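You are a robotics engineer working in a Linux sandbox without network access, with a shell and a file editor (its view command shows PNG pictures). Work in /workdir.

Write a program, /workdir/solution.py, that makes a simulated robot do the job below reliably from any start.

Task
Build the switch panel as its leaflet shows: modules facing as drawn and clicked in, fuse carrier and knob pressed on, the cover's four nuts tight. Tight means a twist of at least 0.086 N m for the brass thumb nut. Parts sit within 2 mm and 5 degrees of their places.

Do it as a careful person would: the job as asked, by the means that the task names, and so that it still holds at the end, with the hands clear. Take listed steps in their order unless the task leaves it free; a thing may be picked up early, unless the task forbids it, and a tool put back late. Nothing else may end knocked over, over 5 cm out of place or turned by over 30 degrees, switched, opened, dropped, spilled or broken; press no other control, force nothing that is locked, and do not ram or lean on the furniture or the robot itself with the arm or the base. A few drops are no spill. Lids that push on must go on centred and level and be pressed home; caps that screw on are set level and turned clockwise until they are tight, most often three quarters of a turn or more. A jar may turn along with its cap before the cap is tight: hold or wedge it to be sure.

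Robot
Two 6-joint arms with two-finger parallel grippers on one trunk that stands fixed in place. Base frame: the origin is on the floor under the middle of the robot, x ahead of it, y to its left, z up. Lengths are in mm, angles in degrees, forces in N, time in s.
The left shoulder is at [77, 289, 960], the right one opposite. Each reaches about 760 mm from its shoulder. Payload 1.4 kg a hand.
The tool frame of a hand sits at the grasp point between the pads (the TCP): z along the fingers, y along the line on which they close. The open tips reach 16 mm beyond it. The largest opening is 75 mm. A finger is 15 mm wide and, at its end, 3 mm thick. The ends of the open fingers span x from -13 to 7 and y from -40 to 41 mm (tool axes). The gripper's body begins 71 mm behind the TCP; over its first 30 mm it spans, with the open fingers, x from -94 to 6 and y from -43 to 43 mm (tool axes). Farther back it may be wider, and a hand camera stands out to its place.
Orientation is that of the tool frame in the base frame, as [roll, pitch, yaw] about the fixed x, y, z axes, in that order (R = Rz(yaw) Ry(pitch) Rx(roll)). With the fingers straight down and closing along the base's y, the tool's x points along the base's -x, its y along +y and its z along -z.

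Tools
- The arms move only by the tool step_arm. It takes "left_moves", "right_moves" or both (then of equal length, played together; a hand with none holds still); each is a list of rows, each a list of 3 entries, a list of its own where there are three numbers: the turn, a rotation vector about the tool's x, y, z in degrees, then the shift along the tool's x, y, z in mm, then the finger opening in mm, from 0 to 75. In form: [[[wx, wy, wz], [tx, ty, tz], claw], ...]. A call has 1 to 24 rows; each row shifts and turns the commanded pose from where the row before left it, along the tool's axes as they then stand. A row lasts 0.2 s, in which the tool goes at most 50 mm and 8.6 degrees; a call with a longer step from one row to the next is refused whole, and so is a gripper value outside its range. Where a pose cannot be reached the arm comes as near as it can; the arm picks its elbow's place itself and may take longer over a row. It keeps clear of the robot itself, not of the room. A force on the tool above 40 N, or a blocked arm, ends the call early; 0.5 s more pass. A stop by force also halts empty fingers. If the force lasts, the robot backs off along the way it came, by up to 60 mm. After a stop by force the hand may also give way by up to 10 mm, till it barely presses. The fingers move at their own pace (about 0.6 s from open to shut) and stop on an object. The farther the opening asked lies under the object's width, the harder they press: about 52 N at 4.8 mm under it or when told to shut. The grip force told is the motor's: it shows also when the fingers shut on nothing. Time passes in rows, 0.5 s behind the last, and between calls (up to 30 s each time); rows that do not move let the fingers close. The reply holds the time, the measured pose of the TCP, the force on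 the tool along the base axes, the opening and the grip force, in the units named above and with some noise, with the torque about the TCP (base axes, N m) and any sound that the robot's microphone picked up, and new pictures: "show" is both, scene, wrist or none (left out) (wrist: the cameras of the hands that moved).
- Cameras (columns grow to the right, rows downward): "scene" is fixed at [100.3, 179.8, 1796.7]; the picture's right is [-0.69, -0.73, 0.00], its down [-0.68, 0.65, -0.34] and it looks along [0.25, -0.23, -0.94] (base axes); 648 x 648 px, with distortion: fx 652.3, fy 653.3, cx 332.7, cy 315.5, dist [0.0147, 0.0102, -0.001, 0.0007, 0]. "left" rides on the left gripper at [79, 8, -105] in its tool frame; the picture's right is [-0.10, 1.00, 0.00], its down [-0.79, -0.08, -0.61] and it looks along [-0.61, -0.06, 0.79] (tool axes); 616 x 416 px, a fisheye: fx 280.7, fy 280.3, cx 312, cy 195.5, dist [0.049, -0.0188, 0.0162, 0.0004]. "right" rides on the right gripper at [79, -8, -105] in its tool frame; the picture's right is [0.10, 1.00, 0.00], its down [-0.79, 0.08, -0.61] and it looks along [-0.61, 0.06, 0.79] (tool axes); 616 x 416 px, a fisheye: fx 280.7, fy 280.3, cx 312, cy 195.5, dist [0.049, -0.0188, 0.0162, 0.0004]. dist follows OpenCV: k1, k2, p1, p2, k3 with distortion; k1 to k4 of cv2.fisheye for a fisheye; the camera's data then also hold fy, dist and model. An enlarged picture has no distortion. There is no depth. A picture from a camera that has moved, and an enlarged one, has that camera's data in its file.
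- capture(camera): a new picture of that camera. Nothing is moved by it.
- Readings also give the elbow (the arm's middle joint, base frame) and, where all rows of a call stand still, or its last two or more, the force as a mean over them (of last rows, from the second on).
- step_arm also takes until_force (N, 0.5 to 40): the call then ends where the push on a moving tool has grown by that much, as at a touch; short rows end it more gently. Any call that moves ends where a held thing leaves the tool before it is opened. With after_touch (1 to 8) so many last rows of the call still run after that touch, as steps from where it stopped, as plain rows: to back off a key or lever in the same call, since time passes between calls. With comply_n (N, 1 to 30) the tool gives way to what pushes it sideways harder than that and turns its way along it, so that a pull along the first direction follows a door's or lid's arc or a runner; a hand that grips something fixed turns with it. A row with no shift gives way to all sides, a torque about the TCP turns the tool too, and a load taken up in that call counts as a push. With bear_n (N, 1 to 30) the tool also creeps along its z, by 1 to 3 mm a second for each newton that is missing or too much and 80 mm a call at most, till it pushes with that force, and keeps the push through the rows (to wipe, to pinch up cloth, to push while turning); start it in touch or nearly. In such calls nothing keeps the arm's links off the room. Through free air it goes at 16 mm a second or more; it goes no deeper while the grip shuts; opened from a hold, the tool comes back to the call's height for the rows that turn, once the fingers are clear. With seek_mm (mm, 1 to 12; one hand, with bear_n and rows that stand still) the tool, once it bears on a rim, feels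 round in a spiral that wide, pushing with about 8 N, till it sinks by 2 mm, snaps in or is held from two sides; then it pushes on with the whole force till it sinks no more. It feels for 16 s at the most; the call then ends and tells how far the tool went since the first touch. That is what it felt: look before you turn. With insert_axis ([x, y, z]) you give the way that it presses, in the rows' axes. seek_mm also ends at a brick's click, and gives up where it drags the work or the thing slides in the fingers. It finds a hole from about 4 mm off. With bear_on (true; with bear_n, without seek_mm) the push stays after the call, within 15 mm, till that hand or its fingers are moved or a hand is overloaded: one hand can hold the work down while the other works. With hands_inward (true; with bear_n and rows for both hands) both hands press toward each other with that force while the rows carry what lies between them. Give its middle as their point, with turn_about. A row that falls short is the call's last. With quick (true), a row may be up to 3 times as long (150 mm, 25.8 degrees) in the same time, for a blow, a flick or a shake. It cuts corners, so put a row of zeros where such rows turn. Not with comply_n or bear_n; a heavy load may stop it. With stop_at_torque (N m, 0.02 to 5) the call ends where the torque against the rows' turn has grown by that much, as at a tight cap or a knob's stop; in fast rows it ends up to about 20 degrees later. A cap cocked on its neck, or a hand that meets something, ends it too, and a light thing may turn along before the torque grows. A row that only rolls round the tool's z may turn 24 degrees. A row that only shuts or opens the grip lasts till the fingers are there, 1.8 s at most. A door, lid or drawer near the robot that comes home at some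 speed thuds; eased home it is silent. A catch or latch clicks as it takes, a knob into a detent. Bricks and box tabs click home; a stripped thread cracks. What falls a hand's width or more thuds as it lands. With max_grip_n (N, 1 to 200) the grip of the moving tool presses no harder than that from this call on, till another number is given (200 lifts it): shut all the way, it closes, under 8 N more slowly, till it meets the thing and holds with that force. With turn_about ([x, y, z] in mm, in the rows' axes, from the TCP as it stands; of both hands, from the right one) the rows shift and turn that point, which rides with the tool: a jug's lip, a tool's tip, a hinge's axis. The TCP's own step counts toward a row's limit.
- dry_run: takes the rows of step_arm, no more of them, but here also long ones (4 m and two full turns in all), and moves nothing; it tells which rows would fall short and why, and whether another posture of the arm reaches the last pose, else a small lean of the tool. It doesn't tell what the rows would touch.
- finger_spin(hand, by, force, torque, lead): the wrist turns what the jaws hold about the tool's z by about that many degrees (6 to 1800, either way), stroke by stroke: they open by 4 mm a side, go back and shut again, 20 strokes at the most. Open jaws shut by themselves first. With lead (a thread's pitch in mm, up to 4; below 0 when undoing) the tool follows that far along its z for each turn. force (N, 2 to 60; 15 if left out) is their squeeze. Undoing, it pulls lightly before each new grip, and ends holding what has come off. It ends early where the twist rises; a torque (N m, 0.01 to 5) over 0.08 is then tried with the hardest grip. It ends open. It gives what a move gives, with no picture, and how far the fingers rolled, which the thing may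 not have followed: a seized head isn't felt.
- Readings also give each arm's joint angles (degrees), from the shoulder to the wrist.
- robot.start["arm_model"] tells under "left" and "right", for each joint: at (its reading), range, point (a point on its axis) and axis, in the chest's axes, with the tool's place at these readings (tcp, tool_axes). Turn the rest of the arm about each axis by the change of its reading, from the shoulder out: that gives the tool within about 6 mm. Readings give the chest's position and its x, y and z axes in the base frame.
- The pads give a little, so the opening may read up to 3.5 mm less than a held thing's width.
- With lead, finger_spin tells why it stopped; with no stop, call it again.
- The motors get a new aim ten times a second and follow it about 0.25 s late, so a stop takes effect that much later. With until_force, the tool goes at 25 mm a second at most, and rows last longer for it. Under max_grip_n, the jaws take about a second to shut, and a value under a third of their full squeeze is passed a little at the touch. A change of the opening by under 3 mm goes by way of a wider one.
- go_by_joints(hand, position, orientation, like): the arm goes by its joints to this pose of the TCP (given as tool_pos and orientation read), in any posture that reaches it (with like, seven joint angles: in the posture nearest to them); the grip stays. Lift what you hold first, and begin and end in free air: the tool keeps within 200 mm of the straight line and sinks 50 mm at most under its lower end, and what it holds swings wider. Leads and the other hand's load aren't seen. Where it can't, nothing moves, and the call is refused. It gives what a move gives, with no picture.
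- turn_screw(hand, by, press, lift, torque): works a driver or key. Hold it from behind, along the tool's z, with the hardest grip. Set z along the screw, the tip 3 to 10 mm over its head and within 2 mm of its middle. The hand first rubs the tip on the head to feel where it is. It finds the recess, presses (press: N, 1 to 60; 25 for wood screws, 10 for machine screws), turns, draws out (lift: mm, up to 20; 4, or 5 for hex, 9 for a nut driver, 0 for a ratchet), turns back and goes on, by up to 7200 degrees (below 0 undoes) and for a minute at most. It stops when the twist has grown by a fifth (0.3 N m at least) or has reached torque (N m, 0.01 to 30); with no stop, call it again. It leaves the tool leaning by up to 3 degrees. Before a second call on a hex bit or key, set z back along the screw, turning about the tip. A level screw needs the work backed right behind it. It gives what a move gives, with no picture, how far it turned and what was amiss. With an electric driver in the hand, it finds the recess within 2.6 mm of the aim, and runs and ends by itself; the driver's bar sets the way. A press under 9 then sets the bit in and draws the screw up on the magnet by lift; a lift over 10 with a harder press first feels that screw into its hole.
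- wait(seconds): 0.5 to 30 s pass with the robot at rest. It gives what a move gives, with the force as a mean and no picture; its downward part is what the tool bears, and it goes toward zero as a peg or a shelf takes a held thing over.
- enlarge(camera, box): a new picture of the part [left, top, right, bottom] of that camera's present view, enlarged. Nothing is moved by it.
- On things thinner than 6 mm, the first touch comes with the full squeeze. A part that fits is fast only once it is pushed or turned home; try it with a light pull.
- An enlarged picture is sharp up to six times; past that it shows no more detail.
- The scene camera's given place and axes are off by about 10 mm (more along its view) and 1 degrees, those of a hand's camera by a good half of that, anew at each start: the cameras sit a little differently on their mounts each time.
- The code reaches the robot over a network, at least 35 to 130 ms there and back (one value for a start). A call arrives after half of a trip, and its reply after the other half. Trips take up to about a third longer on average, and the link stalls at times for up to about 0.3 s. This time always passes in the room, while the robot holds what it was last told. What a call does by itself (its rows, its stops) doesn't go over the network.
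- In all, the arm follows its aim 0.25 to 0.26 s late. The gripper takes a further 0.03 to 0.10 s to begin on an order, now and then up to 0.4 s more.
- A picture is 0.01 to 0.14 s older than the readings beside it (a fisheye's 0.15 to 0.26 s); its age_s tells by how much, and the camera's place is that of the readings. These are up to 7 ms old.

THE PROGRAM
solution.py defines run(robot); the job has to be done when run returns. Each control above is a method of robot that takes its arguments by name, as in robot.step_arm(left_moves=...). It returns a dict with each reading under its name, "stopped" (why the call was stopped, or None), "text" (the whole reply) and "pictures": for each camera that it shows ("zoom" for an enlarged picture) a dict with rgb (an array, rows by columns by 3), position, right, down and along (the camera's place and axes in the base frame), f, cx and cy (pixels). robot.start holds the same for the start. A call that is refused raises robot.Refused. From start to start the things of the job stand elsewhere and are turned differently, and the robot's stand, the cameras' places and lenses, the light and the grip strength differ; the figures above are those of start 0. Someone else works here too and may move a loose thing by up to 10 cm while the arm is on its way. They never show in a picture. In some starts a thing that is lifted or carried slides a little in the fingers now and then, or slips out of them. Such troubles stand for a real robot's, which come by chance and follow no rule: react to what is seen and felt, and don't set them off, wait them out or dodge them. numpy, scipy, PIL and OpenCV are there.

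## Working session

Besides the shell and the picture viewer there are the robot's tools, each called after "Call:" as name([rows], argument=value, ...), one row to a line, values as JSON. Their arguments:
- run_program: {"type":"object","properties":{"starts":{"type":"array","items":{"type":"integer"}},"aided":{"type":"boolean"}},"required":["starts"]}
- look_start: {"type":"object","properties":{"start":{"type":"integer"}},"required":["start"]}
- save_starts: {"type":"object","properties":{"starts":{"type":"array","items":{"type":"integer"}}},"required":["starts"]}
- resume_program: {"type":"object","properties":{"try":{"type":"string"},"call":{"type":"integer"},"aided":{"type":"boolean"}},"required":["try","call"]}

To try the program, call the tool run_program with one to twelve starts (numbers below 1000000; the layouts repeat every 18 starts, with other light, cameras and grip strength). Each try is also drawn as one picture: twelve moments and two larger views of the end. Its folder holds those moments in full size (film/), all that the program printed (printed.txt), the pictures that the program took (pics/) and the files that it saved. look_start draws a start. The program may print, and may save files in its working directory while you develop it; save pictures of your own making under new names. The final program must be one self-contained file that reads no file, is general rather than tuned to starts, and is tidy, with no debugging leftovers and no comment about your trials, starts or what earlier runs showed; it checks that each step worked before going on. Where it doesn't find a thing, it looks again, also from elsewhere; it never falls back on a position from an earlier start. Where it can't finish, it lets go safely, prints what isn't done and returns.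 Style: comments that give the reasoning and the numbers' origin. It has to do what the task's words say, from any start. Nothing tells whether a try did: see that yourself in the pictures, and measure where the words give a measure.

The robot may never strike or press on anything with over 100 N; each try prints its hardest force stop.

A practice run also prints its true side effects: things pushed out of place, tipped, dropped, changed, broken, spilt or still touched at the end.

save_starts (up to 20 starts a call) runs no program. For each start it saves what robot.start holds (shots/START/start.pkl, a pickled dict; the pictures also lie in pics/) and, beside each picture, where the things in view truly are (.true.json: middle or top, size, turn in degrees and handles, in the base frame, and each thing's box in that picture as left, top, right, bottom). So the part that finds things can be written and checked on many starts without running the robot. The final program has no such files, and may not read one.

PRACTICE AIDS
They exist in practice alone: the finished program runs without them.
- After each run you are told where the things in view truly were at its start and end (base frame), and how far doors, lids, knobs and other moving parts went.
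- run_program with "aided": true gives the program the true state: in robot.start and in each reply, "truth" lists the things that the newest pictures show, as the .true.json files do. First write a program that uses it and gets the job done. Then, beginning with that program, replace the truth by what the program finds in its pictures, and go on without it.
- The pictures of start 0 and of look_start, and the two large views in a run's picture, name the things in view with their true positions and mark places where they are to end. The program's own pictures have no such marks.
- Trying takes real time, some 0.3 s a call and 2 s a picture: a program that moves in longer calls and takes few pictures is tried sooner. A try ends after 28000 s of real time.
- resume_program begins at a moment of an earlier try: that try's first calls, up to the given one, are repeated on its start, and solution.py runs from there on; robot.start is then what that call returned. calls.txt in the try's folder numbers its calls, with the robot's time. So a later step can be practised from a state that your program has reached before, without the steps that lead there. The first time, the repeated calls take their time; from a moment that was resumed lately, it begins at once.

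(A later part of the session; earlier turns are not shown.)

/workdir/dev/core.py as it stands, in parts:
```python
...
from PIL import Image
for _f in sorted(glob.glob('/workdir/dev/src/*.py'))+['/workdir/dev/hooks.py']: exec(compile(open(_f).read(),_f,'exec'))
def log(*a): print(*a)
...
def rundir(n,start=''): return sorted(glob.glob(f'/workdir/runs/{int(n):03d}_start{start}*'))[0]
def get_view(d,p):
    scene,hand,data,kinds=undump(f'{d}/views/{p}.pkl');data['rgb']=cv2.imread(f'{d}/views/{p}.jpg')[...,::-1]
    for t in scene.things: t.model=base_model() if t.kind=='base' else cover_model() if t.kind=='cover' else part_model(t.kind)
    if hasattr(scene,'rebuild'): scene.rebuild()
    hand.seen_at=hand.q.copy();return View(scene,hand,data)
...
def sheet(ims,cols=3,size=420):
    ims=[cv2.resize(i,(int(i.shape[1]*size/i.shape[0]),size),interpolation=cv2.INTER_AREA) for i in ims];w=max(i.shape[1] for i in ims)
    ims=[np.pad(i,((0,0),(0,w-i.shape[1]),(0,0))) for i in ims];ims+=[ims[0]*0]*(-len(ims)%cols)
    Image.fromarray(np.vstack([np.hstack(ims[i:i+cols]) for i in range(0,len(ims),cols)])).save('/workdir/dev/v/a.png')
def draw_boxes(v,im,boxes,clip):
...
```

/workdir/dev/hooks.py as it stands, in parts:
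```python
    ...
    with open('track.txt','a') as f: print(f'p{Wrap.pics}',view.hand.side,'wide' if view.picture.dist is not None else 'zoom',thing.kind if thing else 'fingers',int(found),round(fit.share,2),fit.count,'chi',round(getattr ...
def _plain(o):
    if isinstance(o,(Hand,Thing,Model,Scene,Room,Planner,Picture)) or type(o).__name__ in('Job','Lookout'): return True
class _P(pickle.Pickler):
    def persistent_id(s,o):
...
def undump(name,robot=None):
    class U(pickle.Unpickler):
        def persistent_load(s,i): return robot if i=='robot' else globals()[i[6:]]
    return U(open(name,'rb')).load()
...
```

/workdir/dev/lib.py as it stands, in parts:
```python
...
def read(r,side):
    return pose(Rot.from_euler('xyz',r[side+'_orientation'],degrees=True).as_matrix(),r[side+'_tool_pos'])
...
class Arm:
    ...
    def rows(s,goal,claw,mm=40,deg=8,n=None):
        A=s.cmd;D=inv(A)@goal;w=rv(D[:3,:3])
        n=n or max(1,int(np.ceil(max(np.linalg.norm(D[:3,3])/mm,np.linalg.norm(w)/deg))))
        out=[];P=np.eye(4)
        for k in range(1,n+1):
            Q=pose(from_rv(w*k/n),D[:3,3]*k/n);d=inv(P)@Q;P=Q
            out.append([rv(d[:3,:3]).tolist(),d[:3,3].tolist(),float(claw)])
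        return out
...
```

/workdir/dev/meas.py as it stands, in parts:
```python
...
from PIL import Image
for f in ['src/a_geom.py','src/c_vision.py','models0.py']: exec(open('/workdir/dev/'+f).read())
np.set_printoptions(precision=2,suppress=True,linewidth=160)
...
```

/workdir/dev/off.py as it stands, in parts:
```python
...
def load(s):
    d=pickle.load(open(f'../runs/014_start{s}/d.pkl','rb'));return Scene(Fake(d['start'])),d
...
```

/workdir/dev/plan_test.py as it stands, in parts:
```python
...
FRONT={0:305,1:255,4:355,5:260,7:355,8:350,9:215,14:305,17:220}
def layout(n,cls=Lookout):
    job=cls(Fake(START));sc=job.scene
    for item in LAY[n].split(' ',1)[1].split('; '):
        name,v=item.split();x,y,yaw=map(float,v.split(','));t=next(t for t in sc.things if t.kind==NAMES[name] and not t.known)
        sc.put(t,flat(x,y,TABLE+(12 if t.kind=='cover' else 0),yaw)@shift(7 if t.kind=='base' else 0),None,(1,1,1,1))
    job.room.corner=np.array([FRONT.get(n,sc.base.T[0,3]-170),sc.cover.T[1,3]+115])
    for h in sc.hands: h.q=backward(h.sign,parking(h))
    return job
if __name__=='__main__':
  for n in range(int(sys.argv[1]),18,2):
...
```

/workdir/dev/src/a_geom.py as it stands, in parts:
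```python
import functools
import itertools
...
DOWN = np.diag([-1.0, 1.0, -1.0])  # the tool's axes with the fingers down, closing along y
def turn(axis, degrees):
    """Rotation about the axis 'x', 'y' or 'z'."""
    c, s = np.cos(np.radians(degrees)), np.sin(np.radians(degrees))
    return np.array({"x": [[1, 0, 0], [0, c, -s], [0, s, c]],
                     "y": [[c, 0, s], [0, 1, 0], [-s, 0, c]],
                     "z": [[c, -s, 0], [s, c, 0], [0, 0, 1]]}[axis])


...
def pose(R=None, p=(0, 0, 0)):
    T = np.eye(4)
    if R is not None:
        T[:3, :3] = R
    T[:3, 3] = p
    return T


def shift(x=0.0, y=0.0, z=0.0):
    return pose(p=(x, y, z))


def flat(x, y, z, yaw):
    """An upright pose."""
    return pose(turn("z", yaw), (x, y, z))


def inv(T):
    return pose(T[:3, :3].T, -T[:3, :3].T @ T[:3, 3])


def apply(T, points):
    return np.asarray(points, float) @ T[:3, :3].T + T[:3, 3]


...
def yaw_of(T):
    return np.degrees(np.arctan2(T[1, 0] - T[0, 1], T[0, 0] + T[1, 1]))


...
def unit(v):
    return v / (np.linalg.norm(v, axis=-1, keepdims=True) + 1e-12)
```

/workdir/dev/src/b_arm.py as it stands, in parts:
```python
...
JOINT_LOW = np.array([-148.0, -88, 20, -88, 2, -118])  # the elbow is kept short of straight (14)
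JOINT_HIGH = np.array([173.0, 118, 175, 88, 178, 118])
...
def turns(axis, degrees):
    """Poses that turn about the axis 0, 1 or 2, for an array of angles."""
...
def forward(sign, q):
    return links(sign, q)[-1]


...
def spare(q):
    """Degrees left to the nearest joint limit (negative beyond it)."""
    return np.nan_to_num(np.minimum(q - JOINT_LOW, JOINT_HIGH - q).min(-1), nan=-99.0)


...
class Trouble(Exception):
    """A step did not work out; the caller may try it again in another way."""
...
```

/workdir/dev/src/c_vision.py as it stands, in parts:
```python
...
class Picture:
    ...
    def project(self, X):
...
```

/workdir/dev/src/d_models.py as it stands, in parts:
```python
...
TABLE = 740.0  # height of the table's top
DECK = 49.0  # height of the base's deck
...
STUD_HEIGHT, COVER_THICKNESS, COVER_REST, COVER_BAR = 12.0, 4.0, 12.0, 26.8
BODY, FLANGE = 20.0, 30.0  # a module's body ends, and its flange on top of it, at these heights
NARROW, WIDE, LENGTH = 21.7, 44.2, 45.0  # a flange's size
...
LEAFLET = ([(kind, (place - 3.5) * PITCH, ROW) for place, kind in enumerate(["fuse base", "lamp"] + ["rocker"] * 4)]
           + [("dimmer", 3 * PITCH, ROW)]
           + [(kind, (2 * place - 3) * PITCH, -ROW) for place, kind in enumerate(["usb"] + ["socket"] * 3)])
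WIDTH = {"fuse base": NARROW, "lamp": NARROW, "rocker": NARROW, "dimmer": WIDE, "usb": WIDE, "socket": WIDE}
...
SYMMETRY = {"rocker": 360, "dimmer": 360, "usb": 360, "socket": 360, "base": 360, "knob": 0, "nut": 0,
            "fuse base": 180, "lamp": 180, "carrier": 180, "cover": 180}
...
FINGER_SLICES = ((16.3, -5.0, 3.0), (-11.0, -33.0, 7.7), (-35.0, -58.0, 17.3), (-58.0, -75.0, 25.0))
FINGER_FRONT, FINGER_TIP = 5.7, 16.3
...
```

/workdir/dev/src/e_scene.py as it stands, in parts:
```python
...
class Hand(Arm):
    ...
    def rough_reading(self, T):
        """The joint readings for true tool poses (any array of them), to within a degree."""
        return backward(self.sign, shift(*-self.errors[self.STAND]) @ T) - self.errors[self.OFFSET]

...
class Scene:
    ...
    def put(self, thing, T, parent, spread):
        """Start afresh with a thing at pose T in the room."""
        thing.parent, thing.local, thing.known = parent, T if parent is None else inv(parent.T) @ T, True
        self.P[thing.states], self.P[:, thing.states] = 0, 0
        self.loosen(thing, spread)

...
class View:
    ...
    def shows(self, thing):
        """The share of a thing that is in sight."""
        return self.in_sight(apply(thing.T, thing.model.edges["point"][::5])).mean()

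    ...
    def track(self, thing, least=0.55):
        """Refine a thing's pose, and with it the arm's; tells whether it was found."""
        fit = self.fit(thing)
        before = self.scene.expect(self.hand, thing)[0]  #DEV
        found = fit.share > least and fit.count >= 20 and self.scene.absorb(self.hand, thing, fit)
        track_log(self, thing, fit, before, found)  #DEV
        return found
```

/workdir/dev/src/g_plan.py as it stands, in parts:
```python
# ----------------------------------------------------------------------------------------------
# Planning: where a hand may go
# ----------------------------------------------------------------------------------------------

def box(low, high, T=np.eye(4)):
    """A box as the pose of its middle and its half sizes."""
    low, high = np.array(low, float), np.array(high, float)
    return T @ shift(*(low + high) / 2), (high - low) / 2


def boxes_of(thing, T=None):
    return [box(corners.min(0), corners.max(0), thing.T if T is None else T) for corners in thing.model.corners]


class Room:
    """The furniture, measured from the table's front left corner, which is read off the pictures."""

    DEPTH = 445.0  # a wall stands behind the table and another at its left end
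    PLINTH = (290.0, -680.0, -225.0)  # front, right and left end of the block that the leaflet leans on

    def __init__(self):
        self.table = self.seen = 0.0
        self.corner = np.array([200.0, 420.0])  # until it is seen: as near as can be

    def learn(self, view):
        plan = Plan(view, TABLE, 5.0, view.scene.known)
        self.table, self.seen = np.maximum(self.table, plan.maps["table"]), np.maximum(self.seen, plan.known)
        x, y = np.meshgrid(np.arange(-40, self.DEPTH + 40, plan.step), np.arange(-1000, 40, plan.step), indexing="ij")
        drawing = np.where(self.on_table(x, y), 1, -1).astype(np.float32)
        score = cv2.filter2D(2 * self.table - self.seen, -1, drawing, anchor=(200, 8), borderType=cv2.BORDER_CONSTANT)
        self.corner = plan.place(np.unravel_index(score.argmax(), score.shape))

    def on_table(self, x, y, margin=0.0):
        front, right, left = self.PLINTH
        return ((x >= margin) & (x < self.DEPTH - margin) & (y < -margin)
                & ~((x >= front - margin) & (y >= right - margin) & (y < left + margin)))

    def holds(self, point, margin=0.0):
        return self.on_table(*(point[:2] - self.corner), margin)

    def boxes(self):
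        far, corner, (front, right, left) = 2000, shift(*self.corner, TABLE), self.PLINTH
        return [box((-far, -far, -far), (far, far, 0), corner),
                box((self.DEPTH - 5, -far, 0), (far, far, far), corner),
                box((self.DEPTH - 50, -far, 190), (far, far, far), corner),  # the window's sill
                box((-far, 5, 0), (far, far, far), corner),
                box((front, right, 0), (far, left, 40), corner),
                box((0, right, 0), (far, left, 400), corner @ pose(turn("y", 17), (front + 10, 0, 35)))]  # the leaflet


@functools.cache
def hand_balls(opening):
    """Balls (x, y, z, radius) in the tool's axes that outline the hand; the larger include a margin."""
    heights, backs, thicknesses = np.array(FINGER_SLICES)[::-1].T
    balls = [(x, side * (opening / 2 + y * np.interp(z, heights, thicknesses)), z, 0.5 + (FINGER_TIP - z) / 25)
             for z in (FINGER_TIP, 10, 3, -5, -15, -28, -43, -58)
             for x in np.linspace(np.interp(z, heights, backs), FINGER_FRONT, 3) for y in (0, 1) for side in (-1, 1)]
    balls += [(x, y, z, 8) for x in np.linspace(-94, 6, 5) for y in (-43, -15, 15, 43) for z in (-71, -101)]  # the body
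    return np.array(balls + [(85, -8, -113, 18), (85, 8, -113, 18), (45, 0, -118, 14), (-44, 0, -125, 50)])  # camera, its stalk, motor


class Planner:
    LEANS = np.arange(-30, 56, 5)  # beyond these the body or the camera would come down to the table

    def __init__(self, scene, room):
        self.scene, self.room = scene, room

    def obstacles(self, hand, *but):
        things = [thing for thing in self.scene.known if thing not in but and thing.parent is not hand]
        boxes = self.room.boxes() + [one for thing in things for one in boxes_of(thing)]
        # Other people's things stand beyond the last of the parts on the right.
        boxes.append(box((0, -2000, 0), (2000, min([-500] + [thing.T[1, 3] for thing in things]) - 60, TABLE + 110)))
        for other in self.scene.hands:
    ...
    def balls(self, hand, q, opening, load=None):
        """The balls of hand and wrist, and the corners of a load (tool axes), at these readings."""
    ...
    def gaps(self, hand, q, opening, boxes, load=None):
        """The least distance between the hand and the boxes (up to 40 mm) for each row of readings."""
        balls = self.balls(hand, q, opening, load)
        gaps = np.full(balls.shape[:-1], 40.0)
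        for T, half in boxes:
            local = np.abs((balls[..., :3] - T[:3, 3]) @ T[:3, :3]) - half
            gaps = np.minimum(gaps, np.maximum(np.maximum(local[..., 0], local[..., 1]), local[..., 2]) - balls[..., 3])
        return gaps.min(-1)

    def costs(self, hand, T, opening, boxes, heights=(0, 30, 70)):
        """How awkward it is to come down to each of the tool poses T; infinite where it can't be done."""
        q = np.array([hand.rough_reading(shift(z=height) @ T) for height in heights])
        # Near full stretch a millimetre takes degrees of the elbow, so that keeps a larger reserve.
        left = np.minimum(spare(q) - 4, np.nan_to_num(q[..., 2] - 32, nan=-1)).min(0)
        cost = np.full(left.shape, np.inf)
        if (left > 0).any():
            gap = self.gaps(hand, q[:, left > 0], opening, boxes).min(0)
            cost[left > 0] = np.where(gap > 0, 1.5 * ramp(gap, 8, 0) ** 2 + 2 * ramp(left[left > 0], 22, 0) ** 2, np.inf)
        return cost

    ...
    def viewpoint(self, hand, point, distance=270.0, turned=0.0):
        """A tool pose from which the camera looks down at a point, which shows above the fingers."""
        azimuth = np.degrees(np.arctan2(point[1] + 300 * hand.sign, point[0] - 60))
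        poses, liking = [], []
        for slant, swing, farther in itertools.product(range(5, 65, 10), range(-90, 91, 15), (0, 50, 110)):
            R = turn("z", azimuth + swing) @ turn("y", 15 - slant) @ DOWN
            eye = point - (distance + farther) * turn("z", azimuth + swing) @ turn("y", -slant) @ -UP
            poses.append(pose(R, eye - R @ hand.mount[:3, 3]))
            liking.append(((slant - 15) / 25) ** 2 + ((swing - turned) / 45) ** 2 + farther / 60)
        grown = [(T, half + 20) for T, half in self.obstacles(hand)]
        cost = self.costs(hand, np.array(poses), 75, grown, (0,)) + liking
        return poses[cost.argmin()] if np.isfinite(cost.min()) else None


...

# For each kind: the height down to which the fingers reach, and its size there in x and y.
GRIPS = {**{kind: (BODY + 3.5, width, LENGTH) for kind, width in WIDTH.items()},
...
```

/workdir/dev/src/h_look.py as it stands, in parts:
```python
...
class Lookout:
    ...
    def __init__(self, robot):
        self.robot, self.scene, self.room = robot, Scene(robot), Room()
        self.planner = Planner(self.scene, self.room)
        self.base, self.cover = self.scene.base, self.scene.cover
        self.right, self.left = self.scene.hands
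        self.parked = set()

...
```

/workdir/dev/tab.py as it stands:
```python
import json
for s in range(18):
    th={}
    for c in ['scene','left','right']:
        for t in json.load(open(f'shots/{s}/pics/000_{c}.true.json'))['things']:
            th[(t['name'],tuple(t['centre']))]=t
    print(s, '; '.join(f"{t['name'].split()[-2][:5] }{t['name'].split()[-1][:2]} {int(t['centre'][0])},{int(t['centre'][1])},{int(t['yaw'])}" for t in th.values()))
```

```bash
cd /workdir/dev; python3 - <<'E'
s=open('src/g_plan.py').read()
i=s.index('# For each kind: the height down to which')
s=s[:i].rstrip()+'\n'
s=s.replace('''                box((self.DEPTH - 50, -far, 190), (far, far, far), corner),  # the window's sill''','''                box((self.DEPTH - 45, -far, 215), (far, far, far), corner),  # the window's sill''')
s=s.replace('''box((0, right, 0), (far, left, 400), corner''','''box((0, right + 15, 0), (far, left - 15, 400), corner''')
s=s.replace('''    balls += [(x, y, z, 8) for x in np.linspace(-94, 6, 5)''','''    balls += [(x, y, z, 5) for x in np.linspace(-94, 6, 5)''')
s=s.replace('''    LEANS = np.arange(-30, 56, 5)  # beyond these the body or the camera would come down to the table

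''','')
s=s.replace('''        gaps = np.full(balls.shape[:-1], 40.0)
        for T, half in boxes:
            local = np.abs((balls[..., :3] - T[:3, 3]) @ T[:3, :3]) - half
            gaps = np.minimum(gaps, np.maximum(np.maximum(local[..., 0], local[..., 1]), local[..., 2]) - balls[..., 3])
        return gaps.min(-1)
''','''        rows, gaps = balls.reshape(-1, 4), np.full(balls[..., 0].size, 40.0)
        bottoms = rows[:, 2] - rows[:, 3]
        for T, half in boxes:
            near = np.flatnonzero(bottoms < T[2, 3] + np.abs(T[2, :3]) @ half + 40)
            x, y, z = np.abs(T[:3, :3].T @ (rows[near, :3] - T[:3, 3]).T) - half[:, None]
            gaps[near] = np.minimum(gaps[near], np.maximum(np.maximum(x, y), z) - rows[near, 3])
        return gaps.reshape(balls.shape[:-1]).min(-1)
''')
s=s.replace('''    def costs(self, hand, T, opening, boxes, heights=(0, 30, 70)):
        """How awkward it is to come down to each of the tool poses T; infinite where it can't be done."""
        q = np.array([hand.rough_reading(shift(z=height) @ T) for height in heights])
        # Near full stretch a millimetre takes degrees of the elbow, so that keeps a larger reserve.
        left = np.minimum(spare(q) - 4, np.nan_to_num(q[..., 2] - 32, nan=-1)).min(0)
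''','''    def costs(self, hand, stages, opening, boxes):
        """How awkward each row of tool poses is, over all its stages; infinite where it can't be done."""
        q = hand.rough_reading(np.array(stages))
        # Near full stretch a millimetre takes degrees of the elbow, so that keeps a larger reserve.
        left = np.minimum(spare(q) - 4, np.nan_to_num(q[..., 2] - 28, nan=-1)).min(0)
''')
s=s.replace("cost = self.costs(hand, np.array(poses), 75, grown, (0,)) + liking","cost = self.costs(hand, [poses], 75, grown) + liking")
open('src/g_plan.py','w').write(s)
open('src/g_take.py','w').write('''# ----------------------------------------------------------------------------------------------
# Planning: how to take a thing so that it can be put where it belongs
# ----------------------------------------------------------------------------------------------

# For each kind: the height down to which the fingers reach, and its size there in x and y.
GRIPS = {**{kind: (BODY + 3.5, width, LENGTH) for kind, width in WIDTH.items()},
         "carrier": (13.0, 16.0, 32.0), "knob": (5.0, 23.8, 23.8), "nut": (5.5, 19.0, 19.0), "cover": (0.0, 0.0, COVER_BAR)}
LEANS = np.arange(-30, 56, 5)  # beyond these the gripper's body or the camera would come down to the table
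LOOSE = 7.0  # the fingers open this much to let go


def tip_pose(x, y, z, heading, lean):
    """The tool's pose with the fingertips' lowest corner at height z and their middle over (x, y)."""
    R = turn("z", heading) @ turn("y", -lean) @ DOWN
    lowest = min((R @ [edge, 0, FINGER_TIP])[2] for edge in (FINGER_SLICES[0][1], FINGER_FRONT))
    return pose(R, np.r_[([x, y, 0] - R @ [0.3, 0, 13.0])[:2], z - lowest])


def standoff(T):
    """Where the tool waits before it comes down to the pose T."""
    return shift(z=25) @ T @ shift(z=-45)


@functools.cache
def grasps(kind, inset=0):
    """Tool poses in a thing's axes (heading by lean); for each heading the thing's size between the
    pads and across them. With an inset the fingers stay that far short of the thing's middle."""
    low, *sizes = GRIPS[kind]
    headings = np.arange(0, 360, 180 if kind == "cover" else 90 if SYMMETRY[kind] else 15)
    poses = [[flat(0, 0, 0, heading) @ tip_pose(-inset, 0, low, 0, lean) for lean in LEANS] for heading in headings]
    return (np.array(poses), *np.array([sizes[::-1] if heading % 180 == 0 else sizes for heading in headings]).T)


def opening_for(width, skew):
    """Wide enough to pass a thing by 8 mm on either side."""
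    return np.minimum(75, (width + 22 * np.sin(np.radians(abs(skew)))) / np.cos(np.radians(skew)) + 16)


@dataclasses.dataclass
class Move:
    """A hand takes a thing and brings it to the target pose.

    grasp is the tool's pose in the thing's axes once the fingers have turned the thing by skew.
    """
    cost: float
    hand: Hand
    thing: Thing
    grasp: np.ndarray
    width: float
    skew: float
    target: np.ndarray


class Mover(Planner):
    def grasp_costs(self, hand, thing, T, openings, depth=0.0, inset=0):
        """The cost of each grasp on a thing at pose T, which is let go that depth short of it."""
        poses, boxes = T @ grasps(thing.kind, inset)[0], self.obstacles(hand, thing)
        cost = np.full(poses.shape[:2], np.inf)
        for opening in set(openings) - {0}:
            low = shift(z=depth) @ poses[openings == opening]
            cost[openings == opening] = self.costs(hand, [low, shift(z=40) @ low, standoff(low)], opening, boxes)
        return cost

    def pick_costs(self, hand, thing):
        """The cost of each grasp where the thing lies, and the skew and inset that it takes.

        Next to a wall or at the end of the reach, the fingers may come askew or short of the middle.
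        """
        _, widths, lengths = grasps(thing.kind)
        variants = [(0, 0)] + list(itertools.product((0, -15, 15, -30, 30), (0, 8)))[1:] * (thing.kind in (*WIDTH, "carrier"))
        costs = []
        for skew, inset in variants:
            on_face = (inset + widths / 2 * np.tan(np.radians(abs(skew))) + 4.5 <= lengths / 2) | (not costs)
            costs.append(self.grasp_costs(hand, thing, thing.T @ flat(0, 0, 0, skew), opening_for(widths, skew) * on_face, 0, inset)
                         + abs(skew) / 12 + inset / 8 + (LEANS / 50) ** 2)
        return np.min(costs, 0), np.array(variants)[np.argmin(costs, 0)]

    def seat_costs(self, hand, thing, T, depth):
        """The cost of each grasp at the seat; the flatter the camera looks, the worse it judges."""
        cost = self.grasp_costs(hand, thing, T, grasps(thing.kind)[1] + LOOSE, depth)
        return cost + np.where(LEANS > 40, np.inf, (LEANS / (15 if thing.kind == "cover" else 24)) ** 2)

    def best_move(self, hand, thing, picks, put, T, turns=None):
        """The cheapest grasp for picking up and for putting down at T, or at T after one of the turns."""
        (pick, variants), step = picks, 360 // len(put)
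        options = [(turned, pick + np.roll(put, -turned // step, 0)) for turned in turns or range(0, 360, SYMMETRY[thing.kind] or step)]
        turned, cost = min(options, key=lambda option: option[1].min())
        index = np.unravel_index(cost.argmin(), cost.shape)
        skew, inset = variants[index]
        poses, widths, _ = grasps(thing.kind, inset)
        return Move(cost.min(), hand, thing, poses[index], widths[index[0]], skew, T @ flat(0, 0, 0, turned))

    def free_spots(self, thing, count=12):
        """Places on the table, spread apart, with room for a part and the fingers."""
        grid = np.stack(np.meshgrid(np.arange(200, 620, 15), np.arange(-470, 420, 15), [TABLE]), -1).reshape(-1, 3)
        room = np.where(self.room.on_table(*(grid[:, :2] - self.room.corner).T, 40), 70.0, 0)
        for other in self.scene.known:
            for T, half in boxes_of(other) * (other is not thing):
                room = np.minimum(room, np.linalg.norm(np.maximum(np.abs(apply(inv(T), grid)) - half, 0)[:, :2], axis=1))
        reach = [np.linalg.norm(grid[:, :2] - [60, -300 * hand.sign], axis=1) for hand in self.scene.hands]
        liking, spots = room - 0.1 * np.max(reach, 0) - 0.5 * np.maximum(np.min(reach, 0) - 470, 0), []
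        liking[room < 45] = -np.inf
        while len(spots) < count and np.isfinite(liking.max()):
            spots.append(grid[liking.argmax()])
            liking[np.linalg.norm(grid - spots[-1], axis=1) < 55] = -np.inf
        return spots

    def plan(self, things, T, depth):
        """The next move that brings one of these like things to the pose T, and whether it ends there.

        If no grasp suits both ends, the thing is first set down on the table, turned or nearer to the
        other hand, so that one does.
        """
        hands, kind = self.scene.hands, things[0].kind
        seats = {hand: self.seat_costs(hand, things[0], T, depth) for hand in hands}
        picks = {(hand, thing): self.pick_costs(hand, thing) for hand in hands for thing in things}
        best = min((self.best_move(hand, thing, pick, seats[hand], T) for (hand, thing), pick in picks.items()),
                   key=lambda move: move.cost)
        cost, direct, relay = best.cost, best, 2.5  # a move more costs about as much as a lean of 35 degrees
        if kind == "cover" or cost < relay + 1:
            return best, True
        thing = min(things, key=lambda thing: min(picks[hand, thing][0].min() for hand in hands))
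        widths = grasps(kind)[1]
        for spot, yaw in itertools.product(self.free_spots(thing), (0, 30, 60) if SYMMETRY[kind] else (0,)):
            there = flat(*spot, yaw)
            costs = {hand: self.grasp_costs(hand, thing, there, opening_for(widths, 0)) + (LEANS / 50) ** 2 for hand in hands}
            for turned in range(0, 360, 360 // len(widths)):
                onward = min(self.best_move(hand, thing, (np.roll(costs[hand], -turned * len(widths) // 360, 0), 0 * picks[hand, thing][1]),
                                            seats[hand], T).cost for hand in hands)
                for hand in hands:
                    move = self.best_move(hand, thing, picks[hand, thing], costs[hand], there, [turned])
                    # With no way on from there, a place with more room may still be a step forward.
                    total = move.cost + relay + min(onward, 30 + np.linalg.norm(spot - T[:3, 3]) / 50)
                    if total < cost:
                        cost, best = total, move
        if not np.isfinite(cost):
            raise Trouble(f"no hand can take the {kind}")
        return best, best is direct
''')
s=open('src/a_geom.py').read().replace('import functools','import dataclasses\nimport functools');open('src/a_geom.py','w').write(s)
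s=open('src/h_look.py').read().replace('Planner(self.scene','Mover(self.scene');open('src/h_look.py','w').write(s)
s=open('hooks.py').read()
s=s.replace("def _plain(o):\n    if isinstance(o,(Hand,Thing,Model,Scene,Room,Planner,Picture)) or type(o).__name__ in('Job','Lookout'): return True\n","")
open('hooks.py','w').write(s)
s=open('plan_test.py').read()
s=s[:s.index("if __name__")]+'''def describe(m,direct):
    lean=np.degrees(np.arcsin(np.linalg.norm(m.grasp[:2,2])))
    return f"{m.hand.side[0]}{m.cost:.1f}/{lean:.0f}"+(f"s{m.skew}" if m.skew else "")+("" if direct else ">")
if __name__=='__main__':
  for n in map(int,sys.argv[1:]):
    job=layout(n);sc=job.scene;P=job.planner;out=[];t0=time.time()
    steps=[(k,shift(x,y,DECK-BODY),11) for k,x,y in LEAFLET]+[('cover',shift(z=DECK),11),('knob',shift(67.5,37,DECK+11),3),('carrier',shift(-78.75,37,DECK+1),3)]
    for kind,target,depth in steps:
        s=kind[:2]+':'
        for _ in range(3):
            parts=[t for t in sc.known if t.kind==kind and t.parent is None]
            try: m,direct=P.plan(parts,sc.base.T@target,depth)
            except Trouble: s+=f'NONE{parts[0].T[:2,3]-job.room.corner}';part=parts[0];break
            part=m.thing;s+=describe(m,direct);sc.put(part,m.target,None,(1,1,1,1))
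            if direct: break
        out.append(s);sc.put(part,sc.base.T@target,sc.base,(1,1,1,1))
    print(n,' '.join(out),round(time.time()-t0))
'''
open('plan_test.py','w').write(s)
E
export OMP_NUM_THREADS=1 OPENBLAS_NUM_THREADS=1; (python3 plan_test.py 0 1 2 3 4 5 6 7 8 > /tmp/a.txt &  python3 plan_test.py 9 10 11 12 13 14 15 16 17 > /tmp/b.txt; wait); cat /tmp/a.txt /tmp/b.txt
```

```text
0 fu:r4.4/40 la:r0.5/15 ro:r0.6/15 ro:r0.8/15 ro:r0.1/10>l0.8/10 ro:r0.1/10>l0.3/10 di:r0.1/10>l0.1/5 us:r1.6/25 so:r2.1/25 so:r0.1/5>l0.9/15 so:r0.2/15>l0.7/10 co:rinf/30 kn:r2.3/30 ca:r2.4/45>r0.4/10 23
1 fu:r1.0/35>l0.1/5 la:l0.6/5 ro:r0.0/0>l0.4/10 ro:r0.0/0>l0.5/10 ro:r0.7/30>l0.5/10 ro:NONE[ 383. -716.] di:r0.0/0>l0.8/15 us:r2.8/35 so:r0.9/20 so:r0.9/15 so:r1.9/5s15 co:rinf/30 kn:r0.8/15 ca:r0.3/20>l0.3/10 29
2 fu:r3.7/55s-15>l0.0/0 la:r1.3/20 ro:r0.9/20 ro:r0.6/15 ro:r0.0/0>l0.3/10 ro:r1.6/45>r0.5/10 di:r0.0/0>r0.2/10 us:r0.8/15 so:r0.2/10 so:r0.1/5 so:r0.1/0 co:rinf/30 kn:r0.5/10 ca:NONE[ 373.76 -683.  ] 23
3 fu:r3.5/40 la:r3.2/35 ro:r3.7/30 ro:r0.0/5>l2.7/35 ro:r0.5/25>r2.3/25 ro:NONE[ 322.39 -694.  ] di:r1.0/35>r2.0/20 us:r1.3/25 so:r1.0/15 so:r0.8/15 so:r0.6/10 co:rinf/30 kn:r1.6/25 ca:r2.0/50>l1.3/20 18
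4 fu:r4.1/55s-15>l1.2/20 la:r0.1/10>l1.7/25 ro:r0.0/0>l2.7/25 ro:r0.0/5>l3.4/30 ro:r0.6/25>l0.0/5>l0.0/5> ro:r5.2/55s15>r3.7/25 di:r0.0/5>r2.5/20 us:r3.9/50s-15>l0.3/10 so:r2.2/30 so:r1.3/20 so:r2.4/55>r0.9/15 co:rinf/30 kn:r1.8/25 ca:r0.1/10>l1.8/20 40
5 fu:r0.1/5 la:r0.1/0 ro:r0.1/5 ro:r0.7/10 ro:r1.8/5 ro:r1.0/30>r0.2/5 di:r0.2/10 us:r0.2/10 so:r0.3/5 so:r0.9/15 so:NONE[ 378. -700.] co:rinf/30 kn:r0.4/5 ca:r2.5/30 12
6 fu:r2.3/30 la:r2.3/30 ro:r2.1/30 ro:r0.3/20>r1.6/25 ro:r1.8/45>r1.5/25 ro:r2.7/55>r1.7/10 di:r1.1/15 us:r0.7/15 so:r0.6/10 so:r0.7/10 so:r1.3/0 co:rinf/30 kn:r0.8/15 ca:r2.9/30 13
7 fu:r0.6/25>l1.3/25 la:r0.3/20>l1.7/25 ro:r0.0/0>l3.1/30 ro:r0.3/20>l3.6/30 ro:r0.3/20>r3.8/30 ro:r3.5/50s-15>r3.3/25 di:r0.0/5>r2.3/25 us:l0.4/10 so:r1.9/25 so:r2.6/20s15 so:r1.6/45>r0.9/15 co:rinf/30 kn:r1.7/25 ca:r1.3/40>l1.8/25 28
8 fu:r3.4/30s15>l1.3/20 la:r0.1/10>l1.7/25 ro:l3.8/35 ro:r0.1/10>l0.0/0>l0.0/0> ro:r0.2/15>l0.0/0>l0.0/0> ro:r0.4/20>r3.8/30 di:r4.2/25s15 us:r0.1/10>l0.3/10 so:l1.0/15 so:r1.4/25 so:r0.9/15 co:rinf/30 kn:r2.7/50>r2.2/25 ca:r3.4/55>l1.8/25 41
9 fu:r0.9/20 la:r0.6/15 ro:r0.5/15 ro:r0.5/10 ro:r0.5/10 ro:r3.6/40 di:r2.1/0 us:r0.2/10 so:r0.1/5 so:r0.4/5 so:r4.8/30s-30 co:rinf/30 kn:r0.4/5 ca:r0.9/20 13
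10 fu:r1.3/40>l0.5/15 la:r4.4/40 ro:r4.4/35 ro:r3.8/40 ro:r3.3/35 ro:r1.9/45>r2.7/35 di:r2.1/10 us:r2.1/30 so:r2.3/20 so:r1.9/15 so:r2.0/5 co:rinf/30 kn:NONE[ 387. -690.] ca:r0.0/0>l1.6/25 21
11 fu:r2.6/35 la:r2.8/30 ro:r2.5/25 ro:r2.6/35 ro:r0.0/0>l0.6/15 ro:r1.3/40>l0.8/15 di:r0.7/15 us:r0.9/20 so:r0.5/15 so:r0.3/10 so:r0.6/5 co:rinf/30 kn:r0.8/15 ca:r3.0/35 14
12 fu:r4.2/40 la:l3.2/30s15 ro:r3.8/35 ro:r0.2/15>r2.7/35 ro:r0.2/15>r2.1/30 ro:NONE[ 370. -702.] di:r2.3/10 us:r0.0/0>l0.5/15 so:l0.2/10 so:r0.9/15 so:r2.9/10s30 co:rinf/30 kn:r1.4/20 ca:r0.0/0>l1.2/20 26
13 fu:r1.6/45>l0.1/5 la:r0.8/15 ro:r0.6/15 ro:r0.7/10 ro:r1.0/20 ro:r1.0/35>r0.4/10 di:r0.2/5 us:r0.3/10 so:l0.1/5 so:r0.4/5 so:r0.4/0 co:rinf/30 kn:r0.4/5 ca:r1.0/20 13
14 fu:r0.1/10>l0.1/5 la:r0.5/25>l0.2/5 ro:r0.0/0>l0.3/5 ro:r0.0/0>l0.3/10 ro:r0.5/25>l0.5/10 ro:r0.7/30>l0.6/10 di:r0.1/10>l0.6/15 us:l1.9/25 so:l1.6/25 so:r1.7/20 so:r1.0/15 co:rinf/30 kn:r2.3/30 ca:r1.3/40>l0.3/0 27
15 fu:r1.0/35>l0.9/20 la:r1.0/35>l1.5/20 ro:r1.1/35>l1.7/20 ro:r1.0/35>l2.2/20 ro:r1.9/45>l2.7/25 ro:r2.5/55>l3.1/25 di:r3.3/25 us:r2.8/35 so:l1.7/15 so:r1.1/20 so:r0.9/15 co:rinf/30 kn:r2.4/30 ca:r0.1/10>l2.1/25 19
16 fu:r2.0/30 la:r1.5/25 ro:r1.1/20 ro:r0.9/20 ro:r0.8/15 ro:r0.7/15 di:r0.4/10 us:r0.5/15 so:r0.3/10 so:r0.6/5 so:r1.0/0 co:rinf/30 kn:r1.6/25 ca:r2.5/30 7
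17 fu:r2.4/30 la:l0.4/5 ro:r2.9/25s15 ro:r0.1/10>r0.9/20 ro:r1.6/45>r0.7/15 ro:NONE[ 345. -688.] di:r0.3/10 us:r2.3/15 so:l0.0/0 so:r0.6/10 so:r1.9/5s-15 co:rinf/30 kn:r3.7/40 ca:r2.5/30 22
```

```bash
cd /workdir/dev; python3 - <<'E'
import json,cv2,numpy as np
ims=[]
for n,xy in ((1,(638,-177)),(2,None),(3,None),(5,None),(10,None),(12,None),(17,None),(4,None)):
    th=json.load(open(f'../shots/{n}/pics/000_scene.true.json'))['things']
    base=[t for t in th if 'panel base' in t['name']][0]
    c=[t for t in th if t['centre'][0]>base['centre'][0]+130 and 'cover' not in t['name']]
    t=max(c,key=lambda t:t['centre'][1]);print(n,t['name'],t['centre'],t['yaw'],[k for k in t])
    b=t['box'] if 'box' in t else t[[k for k in t if 'box' in k][0]]
    im=cv2.imread(f'../shots/{n}/pics/000_scene.png');im=np.pad(im,((80,80),(80,80),(0,0)))
    x,y=int((b[0]+b[2])/2)+80,int((b[1]+b[3])/2)+80
    ims.append(cv2.resize(im[y-55:y+55,x-55:x+55],None,fx=3,fy=3,interpolation=cv2.INTER_CUBIC))
cv2.imwrite('v/a.png',np.vstack([np.hstack(ims[:4]),np.hstack(ims[4:])]))
E
```

```text
1 grey fuse base [582.0, -168.0, 755.0] -105.0 ['name', 'centre', 'size', 'yaw', 'tilt', 'foot_top_z', 'box']
2 blue fuse carrier [574.0, -220.0, 751.0] -35.0 ['name', 'centre', 'size', 'yaw', 'tilt', 'foot_top_z', 'box']
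3 rocker switch [657.0, -259.0, 758.0] -85.0 ['name', 'centre', 'size', 'yaw', 'tilt', 'foot_top_z', 'box']
5 rocker switch [568.0, -273.0, 758.0] -15.0 ['name', 'centre', 'size', 'yaw', 'tilt', 'foot_top_z', 'box']
10 black dimmer knob [705.0, -219.0, 747.0] -145.0 ['name', 'centre', 'size', 'yaw', 'tilt', 'foot_top_z', 'box']
12 rocker switch [670.0, -214.0, 758.0] 71.0 ['name', 'centre', 'size', 'yaw', 'tilt', 'foot_top_z', 'box']
17 rocker switch [565.0, -166.0, 758.0] -76.0 ['name', 'centre', 'size', 'yaw', 'tilt', 'foot_top_z', 'box']
4 black usb module [668.0, -233.0, 755.0] 72.0 ['name', 'centre', 'size', 'yaw', 'tilt', 'foot_top_z', 'box']
```

View /workdir/dev/v/a.png

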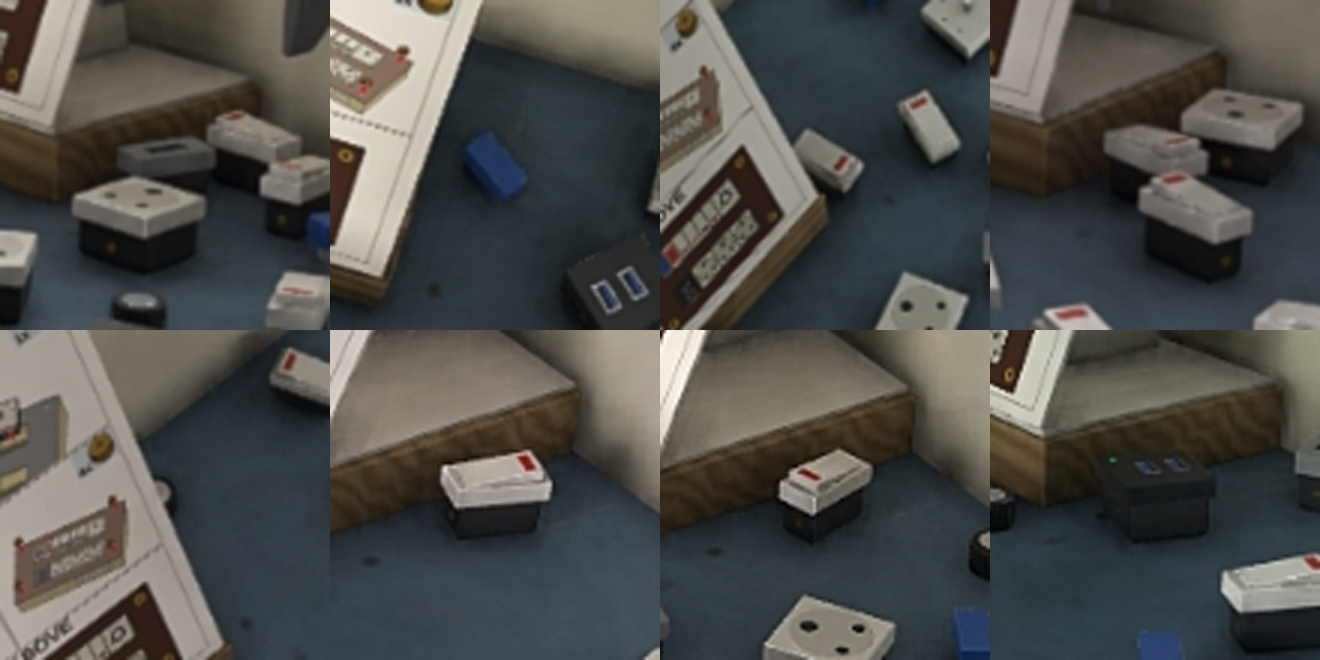

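```bash
cd /workdir/dev; python3 - <<'E'
from core import *
ims=[]
for st,corner in ((19,None),(22,None)):
    d=rundir(15,st);job=undump(glob.glob(d+'/job_*.pkl')[0]);c=job.room.corner;print(st,c,job.base.T[:2,3],job.cover.T[:2,3])
    C=shift(*c,TABLE);boxes=[box((290,-680,0),(445,-225,40),C),box((0,-680,0),(4,-225,330),C@pose(turn('y',17),(300,0,40)))]
    P=apply(C,[(310,-680,100)]);cand=[]
    for f in glob.glob(d+'/views/*.pkl'):
        p=int(os.path.basename(f)[:-4]);scene,hand,data,_=undump(f)
        if data.get('model')!='fisheye' or p<10: continue
        cam=hand.T@hand.eye;X=apply(inv(cam),P)[0];ang=np.degrees(np.arccos(unit(X)[2]))
        if X[1]/np.linalg.norm(X)<0.3 and ang<50: cand.append((cam[1,3],p,np.linalg.norm(X)))
    cand.sort();print([(round(a),b,round(c)) for a,b,c in cand])
    for _,p,_ in (cand[0],cand[len(cand)//2],cand[-1]):
        v=get_view(d,p);v.track(v.scene.base) if v.shows(v.scene.base)>.3 else [v.track(t,.7) for t in v.scene.known if v.shows(t)>.7]
        im=draw_boxes(v,(255*(v.picture.rgb/255.)**.7).astype(np.uint8),boxes,2000)
        u=v.picture.project(apply(inv(v.camera),P))[0].astype(int)+130;im=np.pad(im,((130,130),(130,130),(0,0)))[u[1]-130:u[1]+130,u[0]-130:u[0]+130]
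        ims.append(cv2.resize(im[::-1,::-1],None,fx=2,fy=2,interpolation=cv2.INTER_CUBIC))
sheet(ims,3,450)
E
```

```text
19 [255. 535.] [436.09  78.53] [440.36 420.47]
[(-615, 131, 565), (-590, 148, 589), (-559, 125, 473), (-552, 153, 479), (-526, 138, 484), (-509, 115, 420), (-491, 121, 422), (-475, 117, 450), (-411, 111, 321), (-383, 79, 383), (-366, 43, 338), (-338, 60, 371), (-324, 55, 304), (-295, 25, 259), (-285, 54, 325), (-273, 112, 223), (-258, 56, 214), (-257, 39, 336), (-254, 41, 254), (-246, 160, 329), (-232, 108, 301), (-230, 16, 358), (-224, 52, 258), (-215, 163, 206), (-211, 30, 226), (-205, 36, 302), (-190, 38, 346), (-161, 165, 211), (35, 107, 405), (127, 158, 416), (234, 104, 453), (247, 87, 454), (250, 12, 497), (480, 167, 650)]
22 [345. 495.] [522.63  29.96] [573.63 365.89]
[(-673, 138, 601), (-653, 160, 613), (-615, 165, 508), (-572, 133, 462), (-561, 147, 487), (-558, 110, 494), (-412, 104, 299), (-377, 71, 439), (-367, 18, 383), (-364, 45, 298), (-361, 23, 265), (-357, 44, 339), (-330, 42, 219), (-327, 87, 189), (-324, 169, 196), (-314, 107, 224), (-298, 39, 335), (-298, 41, 400), (-297, 185, 185), (-297, 101, 305), (-266, 25, 211), (-259, 190, 188), (-251, 36, 399), (-250, 145, 203), (-232, 14, 337), (-229, 33, 306), (-222, 34, 249), (-213, 177, 200), (-149, 173, 327), (-116, 13, 382), (-64, 184, 275), (1, 172, 476), (199, 12, 477), (222, 32, 471), (253, 29, 548)]
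```

View /workdir/dev/v/a.png

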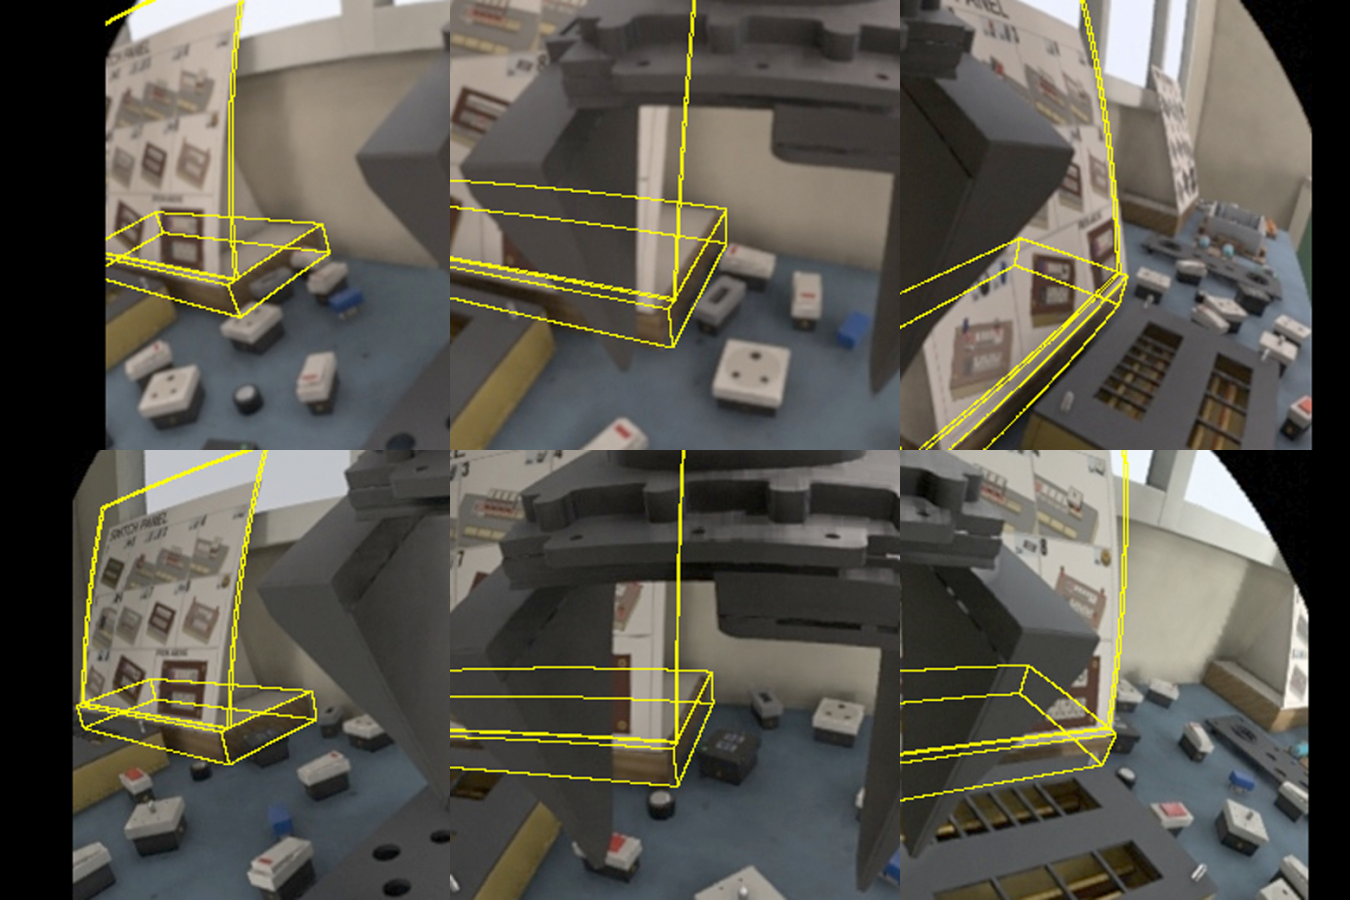

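```bash
cd /workdir/dev; python3 - <<'E'
s=open('src/g_plan.py').read()
i=s.index("    def boxes(self):");j=s.index("@functools.cache\ndef hand_balls")
s=s[:i]+'''    def boxes(self):
        far, corner, (front, right, left) = 2000, shift(*self.corner, TABLE), self.PLINTH
        board = corner @ pose(turn("y", 17), (front + 3, 0, 40))
        return [box((-far, -far, -far), (far, far, 0), corner),
                box((self.DEPTH - 3, -far, 0), (far, far, far), corner),
                box((self.DEPTH - 45, -far, 220), (far, far, far), corner),  # the window's sill
                box((-far, 5, 0), (far, far, far), corner),
                box((front, right + 2, 0), (far, left, 40), corner),
                box((0, right + 6, 0), (12, left, 330), board),  # the leaflet
                box((0, right + 60, 0), (far, left, 330), board)]  # and what props it


'''+s[j:]
open('src/g_plan.py','w').write(s)
s=open('plan_test.py').read()
s=s.replace("    for h in sc.hands: h.q","    if n in CORNER: job.room.corner=np.array(CORNER[n],float)\n    for h in sc.hands: h.q").replace("def layout(","CORNER={1:(253,538),4:(352,495)}\ndef layout(")
s=s.replace("DECK-BODY),11)","DECK-BODY),13.5)").replace("shift(z=DECK),11)","shift(z=DECK),13.5)")
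s=s.replace("if __name__","""def why(P,h,thing,T,opening,depth=0,inset=0,leans=range(0,18,2)):
    poses=T@grasps(thing.kind,inset)[0];boxes=P.obstacles(h,thing)
    for k in range(len(poses)):
        row=[]
        for l in leans:
            low=shift(z=depth)@poses[k,l];q=h.rough_reading(np.array([low,shift(z=40)@low,standoff(low)]))
            if np.isnan(q).any() or q[:,2].min()<28: row.append('far');continue
            m=np.minimum(q-JOINT_LOW,JOINT_HIGH-q)
            if m.min()<4: row.append(f'j{m.min(0).argmin()}');continue
            g=np.array([P.gaps(h,q,opening[k],[b]) for b in boxes]);i=np.unravel_index(g.argmin(),g.shape);row.append(f'{g.min():.0f}@{i[0]}.{i[1]}')
        print(h.side[0],'heading',round(yaw_of(T)+k*360/len(poses)),' '.join(f'{LEANS[l]}:{r}' for l,r in zip(leans,row)))
if __name__""")
open('plan_test.py','w').write(s)
E
python3 - <<'E'
from plan_test import *
job=layout(1);sc=job.scene;P=job.planner
for kind,x,y in LEAFLET: sc.put(next(t for t in sc.known if t.kind==kind and t.parent is None),sc.base.T@shift(x,y,29),sc.base,(1,1,1,1))
why(P,job.left,sc.cover,sc.cover.T,[43,43]);why(P,job.left,sc.cover,sc.base.T@shift(z=DECK),[34,34],13.5)
job=layout(1);sc=job.scene;P=job.planner;t=[t for t in sc.known if t.kind=='rocker'][2];print(t.T[:2,3])
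for o in sc.known:
    if o.kind in('rocker','fuse base') and o is not t: o.known=False
why(P,job.right,t,t.T,[61,38,61,38],leans=range(6,18));why(P,job.right,t,t.T@flat(0,0,0,-30),[61,54,61,54],leans=range(6,18))
job=layout(8);sc=job.scene;P=job.planner;print(sc.base.T[:2,3],job.room.corner)
for kind,x,y in LEAFLET[:4]: sc.put(next(t for t in sc.known if t.kind==kind and t.parent is None),sc.base.T@shift(x,y,29),sc.base,(1,1,1,1))
t=next(t for t in sc.known if t.kind=='rocker' and t.parent is None)
for h in sc.hands: why(P,h,t,sc.base.T@shift(11.25,37,29),[52,29,52,29],13.5,leans=range(6,18))
E
```

```text
l heading 1 -30:far -20:far -10:11@0.0 0:12@0.0 10:12@0.0 20:12@0.0 30:12@0.0 40:12@0.0 50:11@0.0
l heading 181 -30:j5 -20:j5 -10:j5 0:j5 10:j5 20:j5 30:j5 40:far 50:far
l heading -91 -30:far -20:far -10:-2@26.0 0:-2@23.0 10:-2@23.0 20:-1@23.0 30:-1@23.0 40:0@23.0 50:1@23.0
l heading 89 -30:-1@23.0 -20:-2@23.0 -10:-2@23.0 0:j5 10:j5 20:j5 30:j5 40:far 50:far
[ 638. -177.]
r heading -180 0:far 5:far 10:far 15:far 20:far 25:far 30:far 35:far 40:far 45:far 50:far 55:far
r heading -90 0:far 5:far 10:far 15:far 20:far 25:far 30:far 35:far 40:far 45:far 50:far 55:far
r heading 0 0:far 5:far 10:far 15:far 20:far 25:far 30:-12@5.2 35:-12@5.0 40:-12@5.1 45:-11@5.0 50:-9@5.2 55:-12@30.0
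r heading 90 0:far 5:far 10:far 15:far 20:far 25:far 30:far 35:far 40:far 45:far 50:far 55:far
r heading 150 0:far 5:far 10:far 15:far 20:far 25:far 30:far 35:far 40:far 45:far 50:far 55:far
r heading 240 0:far 5:far 10:far 15:far 20:far 25:far 30:far 35:far 40:far 45:far 50:far 55:far
r heading 330 0:far 5:far 10:far 15:far 20:far 25:far 30:far 35:-47@5.0 40:-39@5.0 45:-42@5.0 50:-41@5.0 55:-35@5.0
r heading 420 0:far 5:far 10:far 15:far 20:far 25:far 30:far 35:-23@2.0 40:-15@2.1 45:-7@2.0 50:-0@2.1 55:3@2.1
[531.76  33.  ] [350. 480.]
r heading -92 0:far 5:far 10:far 15:far 20:far 25:far 30:far 35:far 40:far 45:far 50:far 55:far
r heading -2 0:far 5:far 10:far 15:far 20:far 25:far 30:far 35:1@28.0 40:1@28.0 45:1@28.0 50:1@28.0 55:1@28.0
r heading 88 0:far 5:far 10:far 15:far 20:far 25:far 30:far 35:far 40:far 45:far 50:10@28.0 55:10@7.0
r heading 178 0:far 5:far 10:far 15:far 20:far 25:far 30:far 35:far 40:far 45:far 50:far 55:far
l heading -92 0:far 5:far 10:far 15:far 20:far 25:far 30:far 35:far 40:far 45:far 50:7@28.0 55:1@12.0
l heading -2 0:far 5:far 10:far 15:far 20:far 25:far 30:1@28.0 35:1@28.0 40:1@28.0 45:1@28.0 50:1@28.0 55:1@28.0
l heading 88 0:far 5:far 10:far 15:far 20:far 25:far 30:far 35:far 40:far 45:far 50:far 55:far
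l heading 178 0:far 5:far 10:far 15:far 20:far 25:far 30:far 35:far 40:far 45:far 50:far 55:far
```

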